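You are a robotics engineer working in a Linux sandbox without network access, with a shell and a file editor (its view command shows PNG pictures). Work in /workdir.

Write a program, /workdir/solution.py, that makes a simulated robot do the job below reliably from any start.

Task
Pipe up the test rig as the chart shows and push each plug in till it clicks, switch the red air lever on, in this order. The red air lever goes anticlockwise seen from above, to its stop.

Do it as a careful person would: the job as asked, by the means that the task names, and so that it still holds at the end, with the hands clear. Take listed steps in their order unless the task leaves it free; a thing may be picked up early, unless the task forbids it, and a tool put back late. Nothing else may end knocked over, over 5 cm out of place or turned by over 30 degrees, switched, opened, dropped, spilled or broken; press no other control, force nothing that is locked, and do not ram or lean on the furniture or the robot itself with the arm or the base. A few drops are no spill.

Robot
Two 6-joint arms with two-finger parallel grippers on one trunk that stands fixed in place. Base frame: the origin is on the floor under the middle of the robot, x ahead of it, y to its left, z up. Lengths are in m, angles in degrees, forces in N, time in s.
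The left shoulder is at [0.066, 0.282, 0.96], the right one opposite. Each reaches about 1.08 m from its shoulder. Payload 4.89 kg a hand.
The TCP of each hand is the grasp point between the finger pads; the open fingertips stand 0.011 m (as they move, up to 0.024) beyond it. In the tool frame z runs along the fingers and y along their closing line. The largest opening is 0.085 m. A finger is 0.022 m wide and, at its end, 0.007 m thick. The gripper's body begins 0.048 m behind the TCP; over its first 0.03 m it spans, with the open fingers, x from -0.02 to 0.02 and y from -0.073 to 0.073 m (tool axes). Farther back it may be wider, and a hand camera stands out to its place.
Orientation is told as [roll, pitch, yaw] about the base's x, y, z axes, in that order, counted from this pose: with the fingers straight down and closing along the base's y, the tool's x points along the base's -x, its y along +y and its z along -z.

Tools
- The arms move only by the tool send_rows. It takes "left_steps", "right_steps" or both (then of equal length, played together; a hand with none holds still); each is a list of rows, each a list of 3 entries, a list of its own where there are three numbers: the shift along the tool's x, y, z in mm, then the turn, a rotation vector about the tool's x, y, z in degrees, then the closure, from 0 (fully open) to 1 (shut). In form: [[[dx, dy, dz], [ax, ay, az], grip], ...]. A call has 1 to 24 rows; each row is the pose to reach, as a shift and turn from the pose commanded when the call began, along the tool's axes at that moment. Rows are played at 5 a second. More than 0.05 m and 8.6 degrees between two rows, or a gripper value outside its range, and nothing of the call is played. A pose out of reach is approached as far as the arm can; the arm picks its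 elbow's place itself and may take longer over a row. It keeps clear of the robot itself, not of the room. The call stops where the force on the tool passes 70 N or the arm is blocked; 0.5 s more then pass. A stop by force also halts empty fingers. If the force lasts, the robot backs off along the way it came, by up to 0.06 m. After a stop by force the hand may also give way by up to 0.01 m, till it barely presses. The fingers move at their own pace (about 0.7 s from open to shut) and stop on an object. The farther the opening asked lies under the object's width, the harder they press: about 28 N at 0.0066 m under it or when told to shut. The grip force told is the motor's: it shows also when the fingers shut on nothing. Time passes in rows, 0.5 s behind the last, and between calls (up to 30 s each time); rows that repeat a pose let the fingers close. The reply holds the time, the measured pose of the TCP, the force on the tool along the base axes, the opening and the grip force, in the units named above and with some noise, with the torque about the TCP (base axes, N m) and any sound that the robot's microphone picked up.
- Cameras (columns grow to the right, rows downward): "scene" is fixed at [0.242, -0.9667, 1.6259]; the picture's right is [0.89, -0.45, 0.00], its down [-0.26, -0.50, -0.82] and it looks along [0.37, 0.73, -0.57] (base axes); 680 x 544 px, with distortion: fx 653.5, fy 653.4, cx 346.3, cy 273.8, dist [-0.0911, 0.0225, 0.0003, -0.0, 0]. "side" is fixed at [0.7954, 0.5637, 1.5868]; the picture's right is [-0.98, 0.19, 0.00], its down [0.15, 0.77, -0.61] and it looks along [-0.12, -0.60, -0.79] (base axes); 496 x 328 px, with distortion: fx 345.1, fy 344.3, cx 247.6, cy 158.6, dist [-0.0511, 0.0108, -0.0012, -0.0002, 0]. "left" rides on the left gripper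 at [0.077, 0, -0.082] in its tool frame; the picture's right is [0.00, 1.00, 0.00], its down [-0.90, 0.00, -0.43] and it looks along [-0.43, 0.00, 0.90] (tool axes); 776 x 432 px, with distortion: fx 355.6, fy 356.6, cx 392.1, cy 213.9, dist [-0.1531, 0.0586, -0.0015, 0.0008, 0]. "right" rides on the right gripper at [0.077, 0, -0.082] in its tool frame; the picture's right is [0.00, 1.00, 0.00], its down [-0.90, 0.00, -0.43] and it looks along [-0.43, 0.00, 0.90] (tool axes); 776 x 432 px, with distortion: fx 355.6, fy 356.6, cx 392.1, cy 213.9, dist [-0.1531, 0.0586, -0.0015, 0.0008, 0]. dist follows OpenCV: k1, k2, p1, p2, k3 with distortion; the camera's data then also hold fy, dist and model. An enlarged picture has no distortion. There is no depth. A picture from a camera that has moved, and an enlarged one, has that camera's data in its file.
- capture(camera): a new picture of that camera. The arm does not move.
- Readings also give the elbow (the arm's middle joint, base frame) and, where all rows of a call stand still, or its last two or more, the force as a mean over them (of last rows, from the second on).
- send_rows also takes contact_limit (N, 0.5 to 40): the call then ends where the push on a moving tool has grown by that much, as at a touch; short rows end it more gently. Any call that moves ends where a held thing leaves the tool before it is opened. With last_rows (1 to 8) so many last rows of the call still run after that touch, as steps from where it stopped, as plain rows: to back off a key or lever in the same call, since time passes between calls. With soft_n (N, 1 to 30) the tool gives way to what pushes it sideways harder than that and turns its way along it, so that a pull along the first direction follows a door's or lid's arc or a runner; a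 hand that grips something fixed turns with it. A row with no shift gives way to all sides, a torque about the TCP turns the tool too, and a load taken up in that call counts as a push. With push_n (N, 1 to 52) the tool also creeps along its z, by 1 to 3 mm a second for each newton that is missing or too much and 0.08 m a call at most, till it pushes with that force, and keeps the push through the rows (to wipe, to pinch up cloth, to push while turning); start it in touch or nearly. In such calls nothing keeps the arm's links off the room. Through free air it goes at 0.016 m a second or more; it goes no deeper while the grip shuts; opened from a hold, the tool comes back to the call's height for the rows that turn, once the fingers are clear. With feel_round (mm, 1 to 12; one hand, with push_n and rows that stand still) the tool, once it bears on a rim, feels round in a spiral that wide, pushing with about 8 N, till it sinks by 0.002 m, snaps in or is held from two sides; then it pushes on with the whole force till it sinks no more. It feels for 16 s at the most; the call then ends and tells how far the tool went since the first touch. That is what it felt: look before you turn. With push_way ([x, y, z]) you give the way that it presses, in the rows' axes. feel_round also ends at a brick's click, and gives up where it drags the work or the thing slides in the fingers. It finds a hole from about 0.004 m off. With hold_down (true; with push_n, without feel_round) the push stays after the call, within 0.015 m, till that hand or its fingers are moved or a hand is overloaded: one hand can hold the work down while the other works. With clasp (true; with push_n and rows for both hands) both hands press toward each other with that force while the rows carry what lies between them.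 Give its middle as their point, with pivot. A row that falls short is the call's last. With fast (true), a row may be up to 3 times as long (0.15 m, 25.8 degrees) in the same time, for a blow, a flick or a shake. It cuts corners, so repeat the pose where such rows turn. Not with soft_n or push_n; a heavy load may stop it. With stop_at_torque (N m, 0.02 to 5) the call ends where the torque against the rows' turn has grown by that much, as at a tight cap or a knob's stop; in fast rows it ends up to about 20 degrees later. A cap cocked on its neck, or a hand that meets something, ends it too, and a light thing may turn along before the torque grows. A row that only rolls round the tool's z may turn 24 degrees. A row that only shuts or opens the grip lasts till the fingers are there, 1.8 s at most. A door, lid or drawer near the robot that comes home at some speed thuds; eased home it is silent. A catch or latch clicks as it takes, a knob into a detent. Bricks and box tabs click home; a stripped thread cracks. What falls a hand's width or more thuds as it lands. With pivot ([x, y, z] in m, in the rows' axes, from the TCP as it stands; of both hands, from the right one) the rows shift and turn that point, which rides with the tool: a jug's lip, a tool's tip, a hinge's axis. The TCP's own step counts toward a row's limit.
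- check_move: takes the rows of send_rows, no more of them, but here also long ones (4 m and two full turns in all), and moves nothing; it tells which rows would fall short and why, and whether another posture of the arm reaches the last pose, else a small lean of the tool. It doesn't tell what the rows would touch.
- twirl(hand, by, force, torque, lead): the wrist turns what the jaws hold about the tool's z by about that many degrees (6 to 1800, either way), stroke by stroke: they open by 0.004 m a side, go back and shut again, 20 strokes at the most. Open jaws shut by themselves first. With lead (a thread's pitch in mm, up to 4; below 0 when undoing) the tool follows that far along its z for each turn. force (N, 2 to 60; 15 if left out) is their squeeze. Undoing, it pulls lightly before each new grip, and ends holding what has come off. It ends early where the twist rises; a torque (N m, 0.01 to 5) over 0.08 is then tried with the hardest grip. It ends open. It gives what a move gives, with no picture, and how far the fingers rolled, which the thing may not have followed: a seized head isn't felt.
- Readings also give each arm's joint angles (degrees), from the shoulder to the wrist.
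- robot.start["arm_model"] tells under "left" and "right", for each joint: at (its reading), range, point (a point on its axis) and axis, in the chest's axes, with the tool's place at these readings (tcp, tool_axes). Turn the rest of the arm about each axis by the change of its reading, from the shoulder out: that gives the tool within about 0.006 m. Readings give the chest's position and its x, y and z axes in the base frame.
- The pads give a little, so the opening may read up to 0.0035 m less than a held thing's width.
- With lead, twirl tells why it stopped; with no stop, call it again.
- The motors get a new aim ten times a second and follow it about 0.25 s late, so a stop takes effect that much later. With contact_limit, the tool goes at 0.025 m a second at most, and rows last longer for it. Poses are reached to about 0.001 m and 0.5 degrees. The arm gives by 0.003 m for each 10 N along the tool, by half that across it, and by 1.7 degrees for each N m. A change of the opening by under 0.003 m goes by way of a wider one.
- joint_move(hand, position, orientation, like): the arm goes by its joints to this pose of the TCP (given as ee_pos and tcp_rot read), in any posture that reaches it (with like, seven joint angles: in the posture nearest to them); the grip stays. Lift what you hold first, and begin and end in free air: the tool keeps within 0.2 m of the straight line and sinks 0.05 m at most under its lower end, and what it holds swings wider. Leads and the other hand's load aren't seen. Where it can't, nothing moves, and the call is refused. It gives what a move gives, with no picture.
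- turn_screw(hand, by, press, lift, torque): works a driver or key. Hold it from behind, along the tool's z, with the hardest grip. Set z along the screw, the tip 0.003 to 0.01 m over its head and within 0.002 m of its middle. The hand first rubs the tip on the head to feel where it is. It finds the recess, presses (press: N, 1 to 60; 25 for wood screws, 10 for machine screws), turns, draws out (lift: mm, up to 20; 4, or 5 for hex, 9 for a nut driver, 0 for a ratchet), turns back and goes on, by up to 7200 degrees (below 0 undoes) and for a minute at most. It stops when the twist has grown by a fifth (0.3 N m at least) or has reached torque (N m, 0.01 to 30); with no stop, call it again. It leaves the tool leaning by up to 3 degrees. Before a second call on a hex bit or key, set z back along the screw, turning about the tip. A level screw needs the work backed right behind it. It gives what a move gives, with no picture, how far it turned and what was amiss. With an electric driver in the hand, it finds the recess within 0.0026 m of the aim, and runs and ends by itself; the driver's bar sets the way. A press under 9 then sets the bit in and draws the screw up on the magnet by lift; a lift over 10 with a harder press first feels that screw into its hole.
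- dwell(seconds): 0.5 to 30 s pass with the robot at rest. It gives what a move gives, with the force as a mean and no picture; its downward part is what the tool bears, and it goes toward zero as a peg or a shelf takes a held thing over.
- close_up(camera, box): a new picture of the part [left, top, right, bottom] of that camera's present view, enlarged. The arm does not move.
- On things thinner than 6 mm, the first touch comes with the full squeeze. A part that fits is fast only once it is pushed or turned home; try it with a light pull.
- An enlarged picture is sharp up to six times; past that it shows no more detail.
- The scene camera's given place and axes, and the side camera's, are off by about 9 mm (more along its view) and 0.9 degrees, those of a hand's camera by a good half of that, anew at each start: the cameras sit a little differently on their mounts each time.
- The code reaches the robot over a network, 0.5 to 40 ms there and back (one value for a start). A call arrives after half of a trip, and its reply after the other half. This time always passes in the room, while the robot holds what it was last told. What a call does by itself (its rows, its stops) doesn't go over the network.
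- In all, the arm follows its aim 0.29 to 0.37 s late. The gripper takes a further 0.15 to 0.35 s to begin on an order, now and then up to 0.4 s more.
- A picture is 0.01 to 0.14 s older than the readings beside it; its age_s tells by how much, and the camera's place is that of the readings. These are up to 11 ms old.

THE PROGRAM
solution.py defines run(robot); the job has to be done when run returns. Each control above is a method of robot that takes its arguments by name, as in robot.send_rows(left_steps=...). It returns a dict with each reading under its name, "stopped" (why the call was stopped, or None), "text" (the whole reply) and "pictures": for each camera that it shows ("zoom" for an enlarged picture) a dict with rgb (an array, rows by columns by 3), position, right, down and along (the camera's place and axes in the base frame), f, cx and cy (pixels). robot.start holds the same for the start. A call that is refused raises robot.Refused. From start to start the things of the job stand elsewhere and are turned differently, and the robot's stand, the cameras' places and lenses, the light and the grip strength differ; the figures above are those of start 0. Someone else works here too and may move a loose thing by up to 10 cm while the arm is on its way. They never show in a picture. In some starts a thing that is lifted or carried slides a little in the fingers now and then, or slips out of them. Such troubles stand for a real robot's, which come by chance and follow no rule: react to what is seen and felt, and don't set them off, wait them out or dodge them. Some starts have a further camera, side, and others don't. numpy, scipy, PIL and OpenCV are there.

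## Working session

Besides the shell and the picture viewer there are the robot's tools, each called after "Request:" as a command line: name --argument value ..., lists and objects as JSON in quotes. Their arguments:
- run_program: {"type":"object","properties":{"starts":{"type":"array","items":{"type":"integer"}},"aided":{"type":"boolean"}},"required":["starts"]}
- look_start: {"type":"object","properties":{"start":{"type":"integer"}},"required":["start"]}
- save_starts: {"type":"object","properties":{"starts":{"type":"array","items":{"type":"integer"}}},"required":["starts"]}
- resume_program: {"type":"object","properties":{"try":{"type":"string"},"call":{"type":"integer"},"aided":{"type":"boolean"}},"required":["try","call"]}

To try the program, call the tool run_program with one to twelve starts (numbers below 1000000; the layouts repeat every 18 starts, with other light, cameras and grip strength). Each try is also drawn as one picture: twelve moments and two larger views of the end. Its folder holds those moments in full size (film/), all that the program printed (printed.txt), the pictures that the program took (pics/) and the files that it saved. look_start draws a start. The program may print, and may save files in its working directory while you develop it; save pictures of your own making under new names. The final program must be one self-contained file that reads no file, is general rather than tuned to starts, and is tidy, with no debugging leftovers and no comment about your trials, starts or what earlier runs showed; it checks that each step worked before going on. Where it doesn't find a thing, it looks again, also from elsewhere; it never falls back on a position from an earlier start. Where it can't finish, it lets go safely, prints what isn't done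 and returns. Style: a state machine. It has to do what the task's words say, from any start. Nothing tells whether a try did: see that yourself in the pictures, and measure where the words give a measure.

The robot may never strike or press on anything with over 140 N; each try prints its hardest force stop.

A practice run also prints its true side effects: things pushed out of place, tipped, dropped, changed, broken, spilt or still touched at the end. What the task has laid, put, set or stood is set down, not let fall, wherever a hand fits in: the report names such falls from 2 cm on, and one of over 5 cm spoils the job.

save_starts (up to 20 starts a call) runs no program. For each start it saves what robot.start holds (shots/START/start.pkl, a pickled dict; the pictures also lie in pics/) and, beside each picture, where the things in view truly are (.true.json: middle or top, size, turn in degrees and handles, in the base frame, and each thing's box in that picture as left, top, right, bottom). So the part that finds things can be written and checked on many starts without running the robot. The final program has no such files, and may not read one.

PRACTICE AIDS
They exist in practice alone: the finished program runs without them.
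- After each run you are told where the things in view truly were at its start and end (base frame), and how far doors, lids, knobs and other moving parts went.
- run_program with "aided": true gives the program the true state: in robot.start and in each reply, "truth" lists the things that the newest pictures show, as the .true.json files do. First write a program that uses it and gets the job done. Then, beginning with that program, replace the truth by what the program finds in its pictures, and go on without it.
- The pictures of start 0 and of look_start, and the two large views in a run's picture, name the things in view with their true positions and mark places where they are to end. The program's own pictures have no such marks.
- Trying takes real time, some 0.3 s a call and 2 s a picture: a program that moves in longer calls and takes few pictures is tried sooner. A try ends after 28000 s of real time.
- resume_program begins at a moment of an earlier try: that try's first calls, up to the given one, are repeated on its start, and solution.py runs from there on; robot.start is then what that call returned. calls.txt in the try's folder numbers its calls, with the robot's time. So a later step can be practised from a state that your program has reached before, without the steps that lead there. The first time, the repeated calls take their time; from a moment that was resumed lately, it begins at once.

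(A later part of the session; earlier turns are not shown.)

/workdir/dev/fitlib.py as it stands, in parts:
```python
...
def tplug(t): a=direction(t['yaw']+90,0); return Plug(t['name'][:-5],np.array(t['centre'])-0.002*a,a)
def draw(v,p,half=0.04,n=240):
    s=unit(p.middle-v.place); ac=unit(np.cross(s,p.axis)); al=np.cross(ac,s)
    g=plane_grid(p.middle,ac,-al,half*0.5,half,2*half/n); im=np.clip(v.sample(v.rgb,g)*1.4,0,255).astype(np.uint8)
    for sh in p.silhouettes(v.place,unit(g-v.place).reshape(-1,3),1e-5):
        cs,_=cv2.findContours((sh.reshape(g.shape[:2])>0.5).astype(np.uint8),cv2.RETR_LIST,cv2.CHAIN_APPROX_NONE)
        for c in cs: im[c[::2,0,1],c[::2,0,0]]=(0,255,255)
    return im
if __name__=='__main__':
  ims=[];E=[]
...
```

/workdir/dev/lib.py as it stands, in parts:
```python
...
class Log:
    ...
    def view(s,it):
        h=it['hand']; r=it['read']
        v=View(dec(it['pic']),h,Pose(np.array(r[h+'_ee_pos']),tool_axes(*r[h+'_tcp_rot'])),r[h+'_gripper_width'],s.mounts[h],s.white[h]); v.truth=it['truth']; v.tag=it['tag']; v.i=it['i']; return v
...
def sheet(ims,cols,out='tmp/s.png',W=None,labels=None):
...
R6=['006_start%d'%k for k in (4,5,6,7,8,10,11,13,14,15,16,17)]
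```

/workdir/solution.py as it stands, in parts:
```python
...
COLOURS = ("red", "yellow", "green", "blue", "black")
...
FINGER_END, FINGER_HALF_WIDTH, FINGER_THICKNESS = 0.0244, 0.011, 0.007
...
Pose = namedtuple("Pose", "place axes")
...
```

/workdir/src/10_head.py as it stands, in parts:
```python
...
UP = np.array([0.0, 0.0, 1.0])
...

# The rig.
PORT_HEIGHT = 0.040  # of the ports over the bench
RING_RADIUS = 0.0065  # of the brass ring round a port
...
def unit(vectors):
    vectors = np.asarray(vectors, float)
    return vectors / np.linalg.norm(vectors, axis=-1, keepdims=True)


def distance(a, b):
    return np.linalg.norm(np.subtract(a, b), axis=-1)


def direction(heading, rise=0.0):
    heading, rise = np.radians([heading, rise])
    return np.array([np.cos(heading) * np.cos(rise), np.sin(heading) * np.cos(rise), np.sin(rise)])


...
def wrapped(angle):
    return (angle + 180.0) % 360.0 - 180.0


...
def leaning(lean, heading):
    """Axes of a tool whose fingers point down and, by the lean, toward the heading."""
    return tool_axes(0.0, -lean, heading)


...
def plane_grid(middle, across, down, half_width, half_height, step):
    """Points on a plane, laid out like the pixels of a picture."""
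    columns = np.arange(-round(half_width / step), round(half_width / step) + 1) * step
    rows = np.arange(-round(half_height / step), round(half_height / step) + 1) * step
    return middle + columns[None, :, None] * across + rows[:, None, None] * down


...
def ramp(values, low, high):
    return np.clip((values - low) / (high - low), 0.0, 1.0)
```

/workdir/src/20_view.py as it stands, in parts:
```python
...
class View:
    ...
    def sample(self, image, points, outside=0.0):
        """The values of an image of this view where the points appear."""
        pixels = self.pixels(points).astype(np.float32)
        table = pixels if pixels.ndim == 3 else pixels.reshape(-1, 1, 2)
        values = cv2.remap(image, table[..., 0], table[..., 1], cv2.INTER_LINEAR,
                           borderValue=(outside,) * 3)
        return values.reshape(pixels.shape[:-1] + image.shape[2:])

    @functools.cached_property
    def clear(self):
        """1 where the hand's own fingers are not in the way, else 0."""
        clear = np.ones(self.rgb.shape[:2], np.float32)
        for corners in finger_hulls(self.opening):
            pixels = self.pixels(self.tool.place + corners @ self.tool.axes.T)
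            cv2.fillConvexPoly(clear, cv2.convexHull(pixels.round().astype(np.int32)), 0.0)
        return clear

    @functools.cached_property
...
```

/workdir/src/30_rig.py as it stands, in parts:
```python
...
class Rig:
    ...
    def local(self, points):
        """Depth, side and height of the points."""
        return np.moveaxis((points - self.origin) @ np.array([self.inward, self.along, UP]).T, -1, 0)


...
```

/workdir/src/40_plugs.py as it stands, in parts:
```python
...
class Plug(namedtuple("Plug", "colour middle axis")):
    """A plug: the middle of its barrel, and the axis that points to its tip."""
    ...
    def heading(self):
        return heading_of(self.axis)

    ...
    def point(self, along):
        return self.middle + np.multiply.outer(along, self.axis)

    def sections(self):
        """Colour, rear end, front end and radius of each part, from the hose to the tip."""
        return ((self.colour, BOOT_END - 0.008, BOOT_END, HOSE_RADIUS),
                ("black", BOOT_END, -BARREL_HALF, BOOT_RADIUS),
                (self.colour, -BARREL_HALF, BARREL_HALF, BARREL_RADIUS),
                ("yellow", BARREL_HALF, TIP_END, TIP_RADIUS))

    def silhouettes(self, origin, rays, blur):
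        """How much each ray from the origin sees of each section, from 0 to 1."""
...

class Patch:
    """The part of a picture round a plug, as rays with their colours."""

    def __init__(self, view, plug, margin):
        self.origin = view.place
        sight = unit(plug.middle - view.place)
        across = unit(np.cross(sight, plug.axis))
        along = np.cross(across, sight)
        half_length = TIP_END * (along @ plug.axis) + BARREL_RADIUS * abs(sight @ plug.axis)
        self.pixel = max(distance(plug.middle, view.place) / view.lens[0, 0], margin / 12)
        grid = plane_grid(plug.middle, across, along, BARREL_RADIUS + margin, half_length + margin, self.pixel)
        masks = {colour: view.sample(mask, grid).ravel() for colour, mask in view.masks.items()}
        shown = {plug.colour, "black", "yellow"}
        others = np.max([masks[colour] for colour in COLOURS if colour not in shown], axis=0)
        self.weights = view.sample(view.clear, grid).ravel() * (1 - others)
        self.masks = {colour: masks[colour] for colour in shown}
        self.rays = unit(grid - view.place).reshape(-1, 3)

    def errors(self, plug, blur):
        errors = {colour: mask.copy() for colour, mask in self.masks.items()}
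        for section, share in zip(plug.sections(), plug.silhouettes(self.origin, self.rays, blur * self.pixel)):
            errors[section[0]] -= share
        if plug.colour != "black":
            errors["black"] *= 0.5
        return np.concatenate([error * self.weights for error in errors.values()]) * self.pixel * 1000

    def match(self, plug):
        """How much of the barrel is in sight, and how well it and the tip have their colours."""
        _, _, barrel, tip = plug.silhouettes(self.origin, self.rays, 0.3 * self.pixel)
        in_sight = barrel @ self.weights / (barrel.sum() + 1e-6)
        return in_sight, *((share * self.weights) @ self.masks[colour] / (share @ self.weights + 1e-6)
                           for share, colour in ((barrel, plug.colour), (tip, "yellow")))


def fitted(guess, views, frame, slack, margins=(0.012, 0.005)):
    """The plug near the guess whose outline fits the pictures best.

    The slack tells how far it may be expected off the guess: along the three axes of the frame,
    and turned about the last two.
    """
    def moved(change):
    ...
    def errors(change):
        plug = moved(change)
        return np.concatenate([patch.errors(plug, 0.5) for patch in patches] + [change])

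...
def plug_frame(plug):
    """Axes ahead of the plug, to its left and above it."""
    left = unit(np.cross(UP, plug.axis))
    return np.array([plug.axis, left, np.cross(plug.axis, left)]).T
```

View /workdir/tmp/s.png

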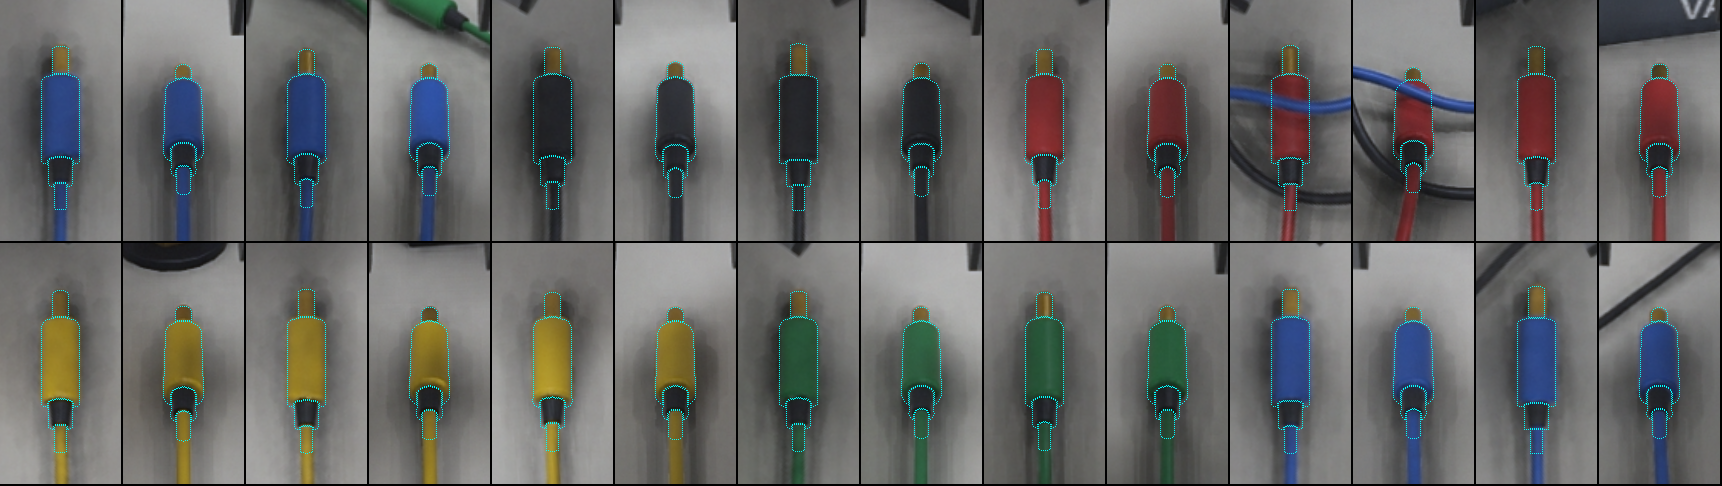

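```bash
cd /workdir && cat > tmp/a.py <<'E'
__name__='x'
exec(open('/workdir/dev/fitlib.py').read())
ims=[];E={'closed':[],'front':[]}; labs=[]
for run in R6:
    L=Log(run)
    for it in L.items:
        if it['tag'] not in('closed','front'): continue
        v=L.view(it)
        if v.opening<0.011: continue
        t=min([t for t in v.truth if 'plug' in t['name']],key=lambda t:distance(t['centre'],v.tool.place)); T=tplug(t)
        W=v.tool.axes@leaning(20,0).T
        g=Plug(T.colour,v.tool.place+W@[0.008,0,-0.0212],W[:,0])
        p=fitted(g,[v],W,np.array([.003,.001,.003,10,3]))
        e=np.r_[(p.point(0.002)-t['centre'])@plug_frame(T)*1000,wrapped(p.heading-T.heading),p.rise,90-t['tilt']]; E[v.tag].append((T.colour,e))
        if abs(e[2])>2 or abs(abs(e[4])-abs(e[5]))>5:
            print(run,v.tag,T.colour,np.round(e,1),np.round(Patch(v,p,0.004).match(p),2))
        if run==R6[0] and v.tag=='closed' or abs(e[2])>2.5 and len(ims)<24: ims.append(draw(v,p,0.03,320)); labs.append(run[4:]+v.tag)
for k in E:
  for c in COLOURS:
    e=np.array([e for cc,e in E[k] if cc==c]); print(k,c,np.round(np.mean(e,0),1),np.round(np.std(e,0),1))
sheet(ims,12,labels=labs)
E
python tmp/a.py
```

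```text
006_start7 front black [ 0.7 -0.3  2.2 -0.2  5.2  0. ] [0.84 0.93 0.8 ]
006_start11 closed blue [ 1.9  0.7 -2.3  0.3 -0.2  0. ] [0.97 0.92 0.7 ]
006_start13 closed yellow [0.  0.3 2.5 2.1 6.1 0. ] [0.97 0.9  0.63]
006_start13 closed yellow [-8.3 -1.2  3.8 -0.7 -3.6  0. ] [0.89 0.84 0.83]
006_start13 front yellow [-6.  -1.4  3.1 -0.7 -1.4  0. ] [0.88 0.85 0.68]
006_start15 front black [ 1.5  0.2  1.8 -0.7  6.7  0. ] [0.85 0.93 0.77]
006_start16 front blue [ 1.7  0.6 -2.1 -0.3  0.3  0. ] [0.97 0.9  0.63]
006_start16 closed green [ 1.2 -0.2 -2.1  0.3  0.1  0. ] [0.95 0.83 0.68]
006_start16 front green [ 1.1  0.  -2.  -0.3  3.1 -3. ] [0.96 0.79 0.74]
006_start17 front black [ 0.6 -0.7  2.9 -0.   6.8  1. ] [0.75 0.88 0.81]
closed red [ 0.4  0.3 -0.2 -0.1 -0.4  0.2] [0.6 0.8 0.7 0.4 0.6 0.6]
closed yellow [-0.2  0.2  0.2 -0.1 -0.1  0. ] [1.7 0.7 1.  0.9 1.5 0.5]
closed green [ 0.4  0.  -0.6  0.1 -0.4 -0.1] [0.5 0.6 0.6 0.4 0.5 0.4]
closed blue [ 0.1  0.2 -0.6 -0.  -0.2 -0. ] [0.8 0.5 0.8 0.5 0.3 0.2]
closed black [ 0.4  0.  -0.3 -0.2 -2.8  0. ] [0.6 0.4 0.6 0.6 1.3 0.3]
front red [ 0.5  0.3  0.2 -0.  -0.2  0.2] [0.8 0.7 0.5 0.5 0.9 0.6]
front yellow [ 0.   0.1  0.4 -0.1  0.2 -0.1] [1.4 0.7 0.8 0.9 1.2 1.4]
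front green [ 0.5  0.3 -0.6 -0.  -0.1 -0.5] [0.6 0.6 0.6 0.4 1.1 1. ]
front blue [ 0.3  0.2 -0.5  0.1  0.1 -0.1] [0.8 0.6 0.7 0.5 0.7 0.4]
front black [ 0.5 -0.1  0.5 -0.4  0.3 -0. ] [0.7 0.4 1.  0.6 3.1 0.4]
```

View /workdir/tmp/s.png

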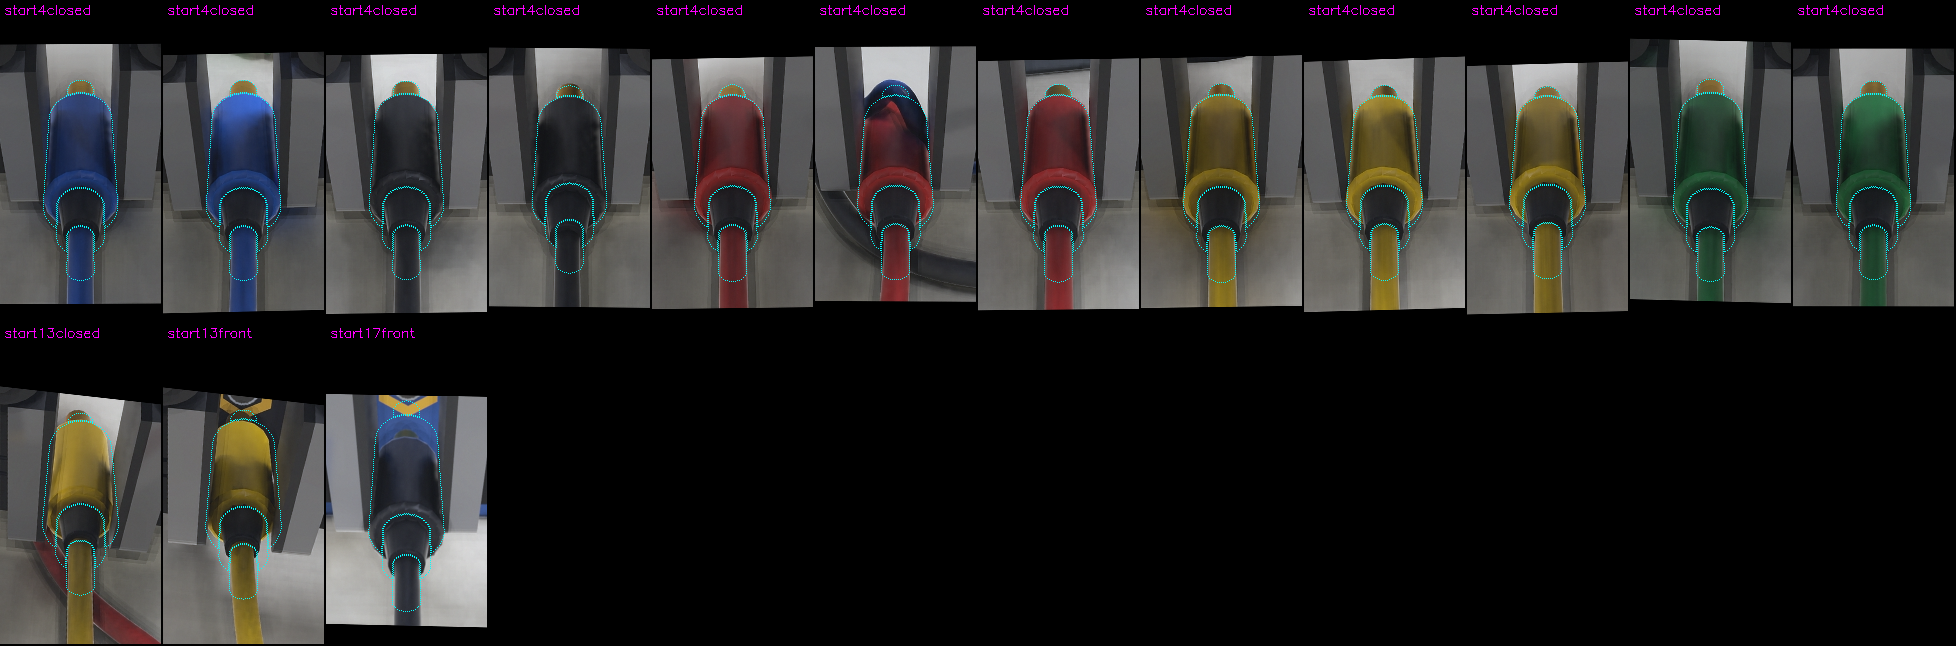

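```bash
cd /workdir && cat > tmp/a.py <<'E'
__name__='x'
exec(open('/workdir/dev/fitlib.py').read())
S=[]
for run in R6[:8]:
    L=Log(run); its=[it for it in L.items if it['tag'] in('top','hover','closed')]; n=0
    for a,b,c in zip(its,its[1:],its[2:]):
        if (a['tag'],b['tag'],c['tag'])!=('top','hover','closed'): continue
        n+=1
        if n%4!=1: continue
        vs=[L.view(x) for x in (a,b)]; v=L.view(c)
        t=min([t for t in b['truth'] if 'plug' in t['name']],key=lambda t:distance(t['centre'],v.tool.place)); T=tplug(t)
        if T.colour=='black': continue
        for views in (vs,[v]):
            p=fitted(T,views,plug_frame(T),np.array([.003,.003,.003,5,5]),margins=(0.005,))
            S.append((p,[Patch(x,p,0.005) for x in views]))
def cost(x):
    global BARREL_RADIUS,BARREL_HALF,TIP_RADIUS,TIP_END,BOOT_RADIUS,BOOT_END,HOSE_RADIUS
    BARREL_RADIUS,BARREL_HALF,TIP_RADIUS,TIP_END,BOOT_RADIUS,BOOT_END,HOSE_RADIUS=x/1000
    return np.concatenate([q.errors(p,0.5) for p,P in SS for q in P])
for k in (0,1):
    SS=S[k::2]; print(np.round(optimize.least_squares(cost,np.array([6.5,14,3,26,4,-22,2.2]),ftol=1e-5).x,2))
E
python tmp/a.py
```

```text
[  6.07  14.26   2.58  25.72   4.3  -22.13   2.03]
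[  6.44  13.49   2.51  26.6    3.77 -22.53   2.05]
```

```bash
cd /workdir && sed -i 's/^TIP_RADIUS, TIP_END = .*/TIP_RADIUS, TIP_END = 0.0026, 0.026/; s/^BOOT_RADIUS, BOOT_END = .*/BOOT_RADIUS, BOOT_END = 0.0038, -0.022/; s/^HOSE_RADIUS, HOSE_LENGTH = .*/HOSE_RADIUS, HOSE_LENGTH = 0.0021, 0.345/' src/10_head.py && python - <<'E'
s=open('src/40_plugs.py').read()
a=s.index('class Patch:')
s=s[:a]+'''class Patch:
    """The part of a picture round a plug, as rays with their colours."""

    def __init__(self, view, plug, margin):
        self.origin = view.place
        sight = unit(plug.middle - view.place)
        across = unit(np.cross(sight, plug.axis))
        along = np.cross(across, sight)
        half_length = TIP_END * (along @ plug.axis) + BARREL_RADIUS * abs(sight @ plug.axis)
        self.pixel = max(distance(plug.middle, view.place) / view.lens[0, 0], margin / 12)
        grid = plane_grid(plug.middle, across, along, BARREL_RADIUS + margin, half_length + margin, self.pixel)
        masks = {colour: view.sample(mask, grid).ravel() for colour, mask in view.masks.items()}
        shown = {plug.colour, "black", "yellow"}
        others = np.max([masks[colour] for colour in COLOURS if colour not in shown], axis=0)
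        self.weights = view.sample(view.clear, grid).ravel() * (1 - others)
        self.masks = {colour: masks[colour] for colour in shown}
        self.rays = unit(grid - view.place).reshape(-1, 3)

    def errors(self, plug):
        errors = {colour: mask.copy() for colour, mask in self.masks.items()}
        for section, share in zip(plug.sections(), plug.silhouettes(self.origin, self.rays, self.pixel / 2)):
            errors[section[0]] -= share
        if plug.colour != "black":
            errors["black"] /= 2  # shadows look black too
        return np.concatenate([error * self.weights for error in errors.values()]) * self.pixel * 1000

    def tally(self, plug):
        """For the boot, barrel, tip and surroundings: the area in sight, and that with the part's colour."""
        hose, *parts = plug.silhouettes(self.origin, self.rays, self.pixel / 4)
        parts.append(1 - hose - sum(parts))
        colours = ("black", plug.colour, "yellow", plug.colour)
        return self.pixel ** 2 * np.array([(part @ self.weights, part @ (self.weights * self.masks[colour]))
                                           for part, colour in zip(parts, colours)]).T


def likeness(plug, views):
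    """How much the pictures look like this plug, from 0 to 1."""
    in_sight, coloured = sum(Patch(view, plug, 0.004).tally(plug) for view in views)
    boot, barrel, tip, round_it = coloured / (in_sight + np.array([5e-6, 3e-5, 5e-6, 1e-5]))
    ends = {"black": tip, "yellow": boot}.get(plug.colour, max(boot, tip))
    return (barrel - round_it) * (0.4 + 0.6 * ramp(ends, 0.1, 0.5))


def fitted(guess, views, slack=(0.01, 0.01, 0.005, 10, 20), margins=(0.012, 0.005)):
    """The plug near the guess whose outline fits the pictures best.

    The slack tells how far off the guess may be: ahead, sideways, upward, in rise and in heading.
    """
    left = unit(np.cross(UP, guess.axis))
    frame = np.array([guess.axis, left, np.cross(guess.axis, left)]).T

    def moved(change):
        change = (change - 1) * slack
        turn = Rotation.from_rotvec(frame[:, 1:] @ change[3:], degrees=True)
        return Plug(guess.colour, guess.middle + frame @ change[:3], turn.apply(guess.axis))

    def errors(change):
        plug = moved(change)
        return np.concatenate([patch.errors(plug) for patch in patches] + [2 * (change - 1)])

    change = np.ones(5)
    for margin in margins:
        patches = [Patch(view, moved(change), margin) for view in views]
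        change = optimize.least_squares(errors, change, ftol=1e-3, max_nfev=20).x
    return moved(change)


def agreement(views, colour, points):
    """How surely the points have the colour, in the mean over the pictures that show them."""
    seen = sum(view.sample(view.clear, points) for view in views)
    return sum(view.sample(view.masks[colour], points) for view in views) / (seen + 0.1)


def thick_spots(colour, views, grid, step):
    """The places at or over a level grid where something of the colour is thicker than a hose."""
    disc = cv2.getStructuringElement(cv2.MORPH_ELLIPSE, (2 * round(0.005 / step) + 1,) * 2).astype(np.float32)
    lifts = np.array([0.0, 0.009, 0.018, 0.028])
    scores = np.array([cv2.filter2D(agreement(views, colour, grid + lift * UP), -1, disc / disc.sum())
                       - 2 * lift for lift in lifts])
    scores = ndimage.gaussian_filter(scores, (0, 0.003 / step, 0.003 / step))
    peaks = (scores > 0.45) & (scores == ndimage.maximum_filter(scores, (7, round(0.016 / step), round(0.016 / step))))
    layers, rows, columns = np.nonzero(peaks)
    return (grid[rows, columns] + lifts[layers, None] * UP)[np.argsort(-scores[peaks])]


def rough_plug(colour, views, spot):
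    """The level plug round a thick spot whose parts best have their colours."""
    axes = np.array([direction(heading) for heading in range(0, 360, 10)])
    middles = spot + np.linspace(-0.009, 0.009, 7)[:, None, None] * axes

    def have(part_colour, *alongs):
        points = middles[..., None, :] + np.array(alongs)[:, None] * axes[:, None]
        return agreement(views, part_colour, points.reshape(-1, len(alongs), 3)).mean(1)

    scores = 2 * have(colour, -0.011, -0.005, 0.005, 0.011) + have("black", -0.019) + have("yellow", 0.02, 0.023)
    shift, turn = np.unravel_index(scores.argmax(), middles.shape[:2])
    return Plug(colour, middles[shift, turn], axes[turn])


def find_plugs(colour, views, grid, step):
    """The plugs of a colour that lie on or near a level grid, the surest first."""
    found = []
    for spot in thick_spots(colour, views, grid, step)[:10]:
        plug = rough_plug(colour, views, spot)
        if likeness(plug, views) > 0.2:
            plug = fitted(plug, views)
            found.append((likeness(plug, views), plug))
    plugs = []
    for score, plug in sorted(found, key=lambda pair: -pair[0]):
        if score > MIN_LIKENESS and all(distance(plug.middle, other.middle) > 0.011 for other in plugs):
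            plugs.append(plug)
    return plugs


'''
open('src/40_plugs.py','w').write(s)
s=open('src/10_head.py').read()
s=s.replace("# The rig.\n","MIN_LIKENESS = 0.45  # of a plug to its pictures\n\n# The rig.\n").replace("0.345\n\nMIN","0.345\nMIN")
open('src/10_head.py','w').write(s)
s=open('dev/fitlib.py').read(); s=s[:s.index("if __name__")]
open('dev/fitlib.py','w').write(s)
E
cat > tmp/a.py <<'E'
exec(open('/workdir/dev/fitlib.py').read())
MIN_LIKENESS=0.15
good=[];ims=[];labs=[]
for run in R6[int(sys.argv[1])::2]:
    L=Log(run); rig=L.rig; its=[it for it in L.items if it['tag']=='over']
    grid=plane_grid(rig.point(-0.165,0,BARREL_RADIUS),rig.along,rig.inward,0.55,0.16,0.002)
    for a,b in list(zip(its[::2],its[1::2]))[::2]:
        vs=[L.view(a),L.view(b)]; tr=[]
        for t in a['truth']+b['truth']:
            if 'plug' in t['name'] and all(distance(t['centre'],q['centre'])>0.004 for q in tr): tr.append(t)
        t0=time.time()
        for c in COLOURS:
            ps=find_plugs(c,vs,grid,0.002); T=[t for t in tr if t['name']==c+' plug']
            for t in T:
                if t['centre'][2]>0.775: continue
                m=[p for p in ps if distance(p.point(0.002),t['centre'])<0.008]
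                if not m: print('MISS',run,a['i'],t['name'],t['centre'],t['yaw']+90,t['tilt']); ims+=[draw(v,tplug(t)) for v in vs]; labs+=['miss']*2
                else:
                    e=np.r_[(m[0].point(0.002)-t['centre'])*1000,wrapped(m[0].heading-t['yaw']-90),likeness(m[0],vs)]; good.append(e)
                    if abs(e[3])>10 or e[4]<0.5 or np.abs(e[:3]).max()>4: print('BAD',run,a['i'],c,np.round(e,2)); ims+=[draw(v,m[0]) for v in vs]; labs+=['bad']*2
            for p in ps:
                if all(distance(p.point(0.002),t['centre'])>0.008 for t in T) and likeness(p,vs)>0.3: print('FALSE',run,a['i'],c,np.round(p.middle,3),round(likeness(p,vs),2)); ims+=[draw(v,p) for v in vs]; labs+=['false']*2
    print(run,round(time.time()-t0,1))
good=np.array(good); print(len(good),good.mean(0),good.std(0),np.percentile(good[:,4],[0,1,5,50]))
if ims: sheet(ims[:42],14,out='tmp/s%s.png'%sys.argv[1],labels=labs)
E
(OMP_NUM_THREADS=1 python tmp/a.py 0 > tmp/o0 2>&1 & OMP_NUM_THREADS=1 python tmp/a.py 1 > tmp/o1 2>&1; wait); tail -n 40 tmp/o0 tmp/o1
```

```text
==> tmp/o0 <==
FALSE 006_start11 239 yellow [0.876 0.315 0.756] 0.58
FALSE 006_start11 239 black [0.873 0.207 0.776] 0.38
006_start11 2.0
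FALSE 006_start14 29 yellow [0.873 0.266 0.756] 0.51
FALSE 006_start14 71 yellow [0.874 0.266 0.755] 0.6
FALSE 006_start14 113 yellow [0.873 0.266 0.756] 0.54
FALSE 006_start14 113 blue [ 0.879 -0.172  0.776] 0.42
FALSE 006_start14 113 blue [ 0.875 -0.205  0.777] 0.36
FALSE 006_start14 155 red [0.876 0.152 0.756] 0.41
FALSE 006_start14 155 yellow [0.875 0.266 0.753] 0.58
FALSE 006_start14 155 blue [ 0.875 -0.205  0.777] 0.37
FALSE 006_start14 155 blue [ 0.878 -0.172  0.774] 0.35
FALSE 006_start14 197 yellow [0.876 0.267 0.753] 0.59
FALSE 006_start14 197 blue [ 0.875 -0.205  0.777] 0.35
FALSE 006_start14 197 blue [ 0.879 -0.173  0.775] 0.31
FALSE 006_start14 197 black [0.871 0.16  0.776] 0.31
FALSE 006_start14 239 yellow [0.874 0.266 0.754] 0.59
FALSE 006_start14 239 blue [ 0.878 -0.172  0.776] 0.42
FALSE 006_start14 239 blue [ 0.875 -0.206  0.775] 0.36
FALSE 006_start14 239 black [0.871 0.16  0.777] 0.31
006_start14 2.1
FALSE 006_start16 29 yellow [0.871 0.215 0.764] 0.58
FALSE 006_start16 71 yellow [0.871 0.214 0.767] 0.59
FALSE 006_start16 113 yellow [0.872 0.214 0.764] 0.61
FALSE 006_start16 113 blue [ 0.874 -0.256  0.777] 0.38
FALSE 006_start16 155 yellow [0.872 0.215 0.765] 0.59
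FALSE 006_start16 155 blue [ 0.88  -0.222  0.775] 0.43
FALSE 006_start16 155 blue [ 0.874 -0.256  0.776] 0.39
FALSE 006_start16 197 yellow [0.871 0.215 0.765] 0.59
FALSE 006_start16 197 yellow [0.879 0.157 0.755] 0.41
FALSE 006_start16 197 blue [ 0.875 -0.223  0.774] 0.45
FALSE 006_start16 197 black [0.87  0.205 0.742] 0.34
FALSE 006_start16 197 black [0.871 0.108 0.775] 0.31
FALSE 006_start16 239 yellow [0.872 0.214 0.765] 0.6
FALSE 006_start16 239 yellow [0.879 0.156 0.755] 0.42
FALSE 006_start16 239 blue [ 0.879 -0.222  0.775] 0.42
FALSE 006_start16 239 blue [ 0.875 -0.256  0.776] 0.39
FALSE 006_start16 239 black [0.871 0.108 0.775] 0.31
006_start16 2.7
186 [-0.60848758  0.36563622  0.2996097  -0.09688338  0.78718292] [0.84120284 0.71889042 0.9050393  0.41169117 0.02515079] [0.66855214 0.71441217 0.74798151 0.78871587]

==> tmp/o1 <==
FALSE 006_start13 155 yellow [0.873 0.263 0.762] 0.56
FALSE 006_start13 155 blue [ 0.879 -0.173  0.776] 0.44
FALSE 006_start13 197 yellow [0.874 0.264 0.756] 0.58
FALSE 006_start13 197 blue [ 0.879 -0.174  0.775] 0.31
FALSE 006_start13 197 black [0.87  0.157 0.777] 0.35
FALSE 006_start13 239 yellow [0.874 0.264 0.755] 0.56
FALSE 006_start13 239 blue [ 0.879 -0.173  0.775] 0.34
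FALSE 006_start13 239 black [0.872 0.155 0.776] 0.37
006_start13 2.7
FALSE 006_start15 29 yellow [0.876 0.314 0.756] 0.59
FALSE 006_start15 29 black [0.87  0.333 0.747] 0.42
FALSE 006_start15 71 yellow [0.876 0.314 0.755] 0.57
FALSE 006_start15 113 yellow [0.876 0.315 0.754] 0.55
FALSE 006_start15 113 blue [ 0.874 -0.157  0.779] 0.34
FALSE 006_start15 149 yellow [0.875 0.314 0.756] 0.57
FALSE 006_start15 191 yellow [0.875 0.314 0.755] 0.55
FALSE 006_start15 233 yellow [0.875 0.314 0.755] 0.55
FALSE 006_start15 233 blue [ 0.876 -0.123  0.776] 0.4
FALSE 006_start15 233 black [0.872 0.206 0.776] 0.32
006_start15 2.9
FALSE 006_start17 29 yellow [0.872 0.214 0.766] 0.54
FALSE 006_start17 29 black [0.873 0.234 0.745] 0.41
FALSE 006_start17 71 yellow [0.871 0.213 0.768] 0.56
FALSE 006_start17 71 black [0.871 0.233 0.747] 0.45
FALSE 006_start17 113 yellow [0.872 0.213 0.768] 0.55
FALSE 006_start17 113 blue [ 0.881 -0.223  0.776] 0.38
FALSE 006_start17 155 yellow [0.872 0.214 0.766] 0.57
FALSE 006_start17 155 blue [ 0.879 -0.224  0.775] 0.33
FALSE 006_start17 191 yellow [0.871 0.213 0.768] 0.58
FALSE 006_start17 191 blue [ 0.878 -0.223  0.774] 0.34
FALSE 006_start17 191 black [ 0.873 -0.015  0.756] 0.3
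FALSE 006_start17 233 yellow [0.872 0.215 0.767] 0.55
FALSE 006_start17 233 yellow [0.88  0.156 0.756] 0.4
FALSE 006_start17 233 blue [ 0.88  -0.223  0.776] 0.39
FALSE 006_start17 233 black [0.874 0.107 0.775] 0.38
FALSE 006_start17 233 black [0.863 0.144 0.782] 0.38
FALSE 006_start17 233 black [ 0.873 -0.014  0.756] 0.33
FALSE 006_start17 233 black [0.871 0.204 0.743] 0.31
006_start17 2.8
181 [-0.36927517 -0.14752414  0.49531417 -0.17415743  0.7849928 ] [0.75263243 0.686827   1.00112511 0.59907632 0.04006081] [0.63597263 0.63781909 0.68619289 0.79373272]
```

```bash
cd /workdir && grep -hE 'MISS|BAD' tmp/o0 tmp/o1; echo; grep -h FALSE tmp/o0 tmp/o1 | awk '{gsub(/[\[\]]/," "); if ($5<0.868) print}'
```

```text
BAD 006_start5 113 green [-4.27  1.62  5.39 -5.21  0.77]
MISS 006_start10 29 yellow plug [0.877, 0.319, 0.746] -26.0 90
MISS 006_start10 71 yellow plug [0.877, 0.319, 0.746] -26.0 90
MISS 006_start10 113 yellow plug [0.877, 0.319, 0.746] -26.0 90
MISS 006_start10 155 yellow plug [0.877, 0.319, 0.746] -26.0 90
MISS 006_start10 155 black plug [0.856, -0.067, 0.748] -49.0 80
MISS 006_start10 197 black plug [0.857, -0.072, 0.748] -52.0 81
MISS 006_start10 239 black plug [0.857, -0.072, 0.748] -52.0 81

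FALSE 006_start4 29 black  0.846 0.25  0.775  0.41
FALSE 006_start4 149 black  0.846 0.249 0.775  0.4
FALSE 006_start4 227 black  0.846 0.249 0.775  0.41
FALSE 006_start6 197 black  0.865 0.196 0.78   0.33
FALSE 006_start6 233 black  0.864 0.196 0.782  0.36
FALSE 006_start8 71 black  0.867 0.253 0.747  0.31
FALSE 006_start5 113 red  0.796 0.103 0.786  0.61
FALSE 006_start7 197 black  0.866 0.191 0.784  0.37
FALSE 006_start10 71 black  0.847 0.249 0.775  0.38
FALSE 006_start10 113 black  0.847 0.249 0.775  0.39
FALSE 006_start10 155 black  0.847 0.249 0.775  0.4
FALSE 006_start13 29 red  0.808 0.216 0.786  0.59
FALSE 006_start13 71 red  0.814 0.219 0.775  0.55
FALSE 006_start13 113 red  0.81  0.217 0.783  0.59
FALSE 006_start17 233 black  0.863 0.144 0.782  0.38
```

```bash
cd /workdir && cat > src/45_room.py <<'E'
# ---------------------------------------------------------------- the room round a plug

def trace_hose(plug, views, rig):
    """Points along the hose from the plug backward, as far as the pictures show it."""
    step, floor = 0.005, rig.bench + HOSE_RADIUS
    points, heading, unseen = [plug.point(BOOT_END)], plug.heading + 180, 0
    choices = np.array(list(itertools.product(np.arange(-40, 41, 5), np.arange(-36, 37, 12))))
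    while len(points) < 30 and unseen < 4:
        ways = np.array([direction(heading + turn, rise) for turn, rise in choices])
        ahead = points[-1] + step * np.array([1, 2, 3])[:, None] * ways[:, None]
        ahead[..., 2] = np.maximum(ahead[..., 2], floor)
        seen = agreement(views, plug.colour, ahead)
        best = np.argmax(seen @ [0.4, 0.35, 0.25] - np.abs(choices) @ [0.003, 0.001] - 10 * ahead[:, 0, 2])
        unseen = 0 if seen[best, 0] > 0.5 else unseen + 1
        heading += choices[best, 0]
        points.append(ahead[best, 0])
    return np.array(points[:len(points) - unseen])


def obstacles_round(plug, hose, views, rig):
    """The points near a plug, other than itself and its traced hose, that no picture shows empty."""
    step = 0.002
    level = plane_grid(plug.point(-0.03), rig.along, rig.inward, 0.11, 0.11, step).reshape(-1, 3)
    level = level[rig.local(level)[0] < -0.004] * [1, 1, 0]
    points = np.vstack([level + (rig.bench + height) * UP for height in np.arange(step, 0.065, step)])
    for view in views:
        filled = cv2.dilate(np.max([*view.masks.values(), 1 - view.clear], axis=0), np.ones((3, 3)))
        points = points[view.sample(filled, points, outside=1.0) > 0.4]
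    own = [(point, BARREL_RADIUS + 0.001) for point in plug.point(np.linspace(-0.012, 0.012, 13))]
    own += [(point, BOOT_RADIUS) for point in (*plug.point(np.linspace(BOOT_END, TIP_END - 0.002, 24)), *hose)]
    votes = np.zeros((len(COLOURS), len(points)))
    for view in views:
        sights = unit(points - view.place)
        on_own = np.any([np.linalg.norm(np.cross(sights, point - view.place), axis=1) < radius
                         for point, radius in own], axis=0)
        for row, colour in zip(votes, COLOURS):
            may_be_own = on_own & (colour in (plug.colour, "black", "yellow"))
            row += (view.sample(view.masks[colour], points) > 0.7) & ~may_be_own
    return points[votes.max(0) >= 2]


def crowding(pose, opening, obstacles):
    """How many of the points lie between the fingers, or in their way to the pose."""
    x, y, z = ((obstacles - pose.place) @ pose.axes).T
    half_width = opening / 2 + FINGER_THICKNESS + 0.2 * (FINGER_END - z)
    return np.count_nonzero((np.abs(x) < FINGER_HALF_WIDTH + 0.001) & (np.abs(y) < half_width) & (z < FINGER_END))


E
sed -i 's/        table = pixels if pixels.ndim == 3 else pixels.reshape(-1, 1, 2)/XXTABLE/' src/20_view.py && python - <<'E'
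s=open('src/20_view.py').read()
a=s.index('        pixels = self.pixels(points).astype'); b=s.index('    @functools.cached_property\n    def clear')
s=s[:a]+'''        shape, count = np.shape(points)[:-1], np.size(points) // 3
        pixels = self.pixels(points).astype(np.float32).reshape(-1, 2)
        table = np.pad(pixels, ((0, 256 - count % 256), (0, 0))).reshape(-1, 256, 2)
        values = cv2.remap(image, table, None, cv2.INTER_LINEAR, borderValue=(outside,) * 3)
        return values.reshape(-1, *image.shape[2:])[:count].reshape(shape + image.shape[2:])

'''+s[b:]
open('src/20_view.py','w').write(s)
E
cat > tmp/a.py <<'E'
exec(open('/workdir/dev/fitlib.py').read())
ims=[];labs=[];N=[]
def topdraw(v,p,hose,obs,pose=None,half=0.06,n=260):
    ax=unit(p.axis*[1,1,0]); lf=np.cross(UP,ax); c=p.point(-0.02); st=2*half/n
    g=plane_grid(c,-lf,-ax,half,half,st); im=np.clip(v.sample(v.rgb,g)*1.4,0,255).astype(np.uint8)
    def px(P): return np.c_[n/2-(P-c)@lf/st,n/2-(P-c)@ax/st].round().astype(int)
    for P,q in zip(obs,px(obs)):
        h=np.clip((P[2]-0.74)/0.05,0,1); cv2.circle(im,tuple(q),1,(int(255*h),int(255*(1-h)),255),-1)
    for q in px(hose): cv2.circle(im,tuple(q),2,(255,255,255),-1)
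    if pose is not None: cv2.polylines(im,[px(np.array([pose.place+pose.axes@[x,y,FINGER_END] for x,y in((-.011,-.017),(.011,-.017),(.011,.017),(-.011,.017))]))],True,(255,128,0))
    return im
if __name__=='__main__':
  for run in R6[int(sys.argv[1])::2]:
    L=Log(run); rig=L.rig; its=[it for it in L.items if it['tag'] in('over','top','hover','closed')]
    for o1,o2,a,b,c in zip(*(its[k:] for k in range(5))):
        if (a['tag'],b['tag'],c['tag'])!=('top','hover','closed'): continue
        vs=[L.view(x) for x in (a,b,o1,o2)]; tcp=np.array(c['read'][c['hand']+'_ee_pos'])
        t=min([t for t in b['truth'] if 'plug' in t['name']],key=lambda t:distance(t['centre'],tcp)); T=tplug(t)
        p=fitted(T,vs); t0=time.time(); hose=trace_hose(p,vs,rig); t1=time.time(); obs=obstacles_round(p,hose,vs,rig)
        pose=Pose(p.point(-0.008)+0.0212*UP,leaning(20,p.heading)); n=crowding(pose,0.02,obs); N.append(n)
        if n>0 or len(hose)<12: ims.append(topdraw(vs[0],p,hose,obs,pose)); labs.append(f"{run[9:]} {c['i']} n={n} h={len(hose)}")
  print(N,t1-t0,time.time()-t1); sheet(ims[:28],7,out='tmp/s%s.png'%sys.argv[1],labels=labs)
E
cp tmp/a.py dev/roomlib.py
(OMP_NUM_THREADS=1 python tmp/a.py 0 > tmp/o0 2>&1 & OMP_NUM_THREADS=1 python tmp/a.py 1 > tmp/o1 2>&1; wait); tail -n 40 tmp/o0 tmp/o1; python -c "
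import cv2,numpy as np
cv2.imwrite('/workdir/tmp/s.png',np.vstack([cv2.imread('/workdir/tmp/s%d.png'%k) for k in (0,1)]))"
```

```text
==> tmp/o0 <==
[np.int64(0), np.int64(0), np.int64(0), np.int64(0), np.int64(0), np.int64(211), np.int64(0), np.int64(0), np.int64(0), np.int64(0), np.int64(0), np.int64(0), np.int64(0), np.int64(0), np.int64(0), np.int64(0), np.int64(0), np.int64(0), np.int64(0), np.int64(0), np.int64(10), np.int64(0), np.int64(0), np.int64(0), np.int64(0), np.int64(0), np.int64(0), np.int64(0), np.int64(0), np.int64(0), np.int64(0), np.int64(0), np.int64(0), np.int64(0), np.int64(0), np.int64(14), np.int64(0), np.int64(0), np.int64(0), np.int64(0), np.int64(0), np.int64(0), np.int64(0), np.int64(0), np.int64(0), np.int64(18), np.int64(0), np.int64(0), np.int64(0), np.int64(0), np.int64(0), np.int64(0), np.int64(0), np.int64(2), np.int64(1), np.int64(13), np.int64(0), np.int64(0), np.int64(0), np.int64(3), np.int64(0), np.int64(0), np.int64(0)] 0.057906389236450195 0.1465146541595459

==> tmp/o1 <==
[np.int64(0), np.int64(0), np.int64(18), np.int64(237), np.int64(0), np.int64(0), np.int64(172), np.int64(0), np.int64(0), np.int64(162), np.int64(0), np.int64(0), np.int64(0), np.int64(45), np.int64(0), np.int64(0), np.int64(0), np.int64(0), np.int64(0), np.int64(0), np.int64(0), np.int64(15), np.int64(13), np.int64(0), np.int64(0), np.int64(77), np.int64(91), np.int64(0), np.int64(0), np.int64(0), np.int64(0), np.int64(2), np.int64(346), np.int64(0), np.int64(0), np.int64(0), np.int64(246), np.int64(109), np.int64(0), np.int64(0), np.int64(0), np.int64(0), np.int64(0), np.int64(0), np.int64(0), np.int64(0), np.int64(0), np.int64(0), np.int64(0), np.int64(172), np.int64(0), np.int64(0), np.int64(0), np.int64(92), np.int64(0), np.int64(0), np.int64(0), np.int64(0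), np.int64(1), np.int64(3), np.int64(0), np.int64(0)] 0.07470703125 0.14695310592651367
```

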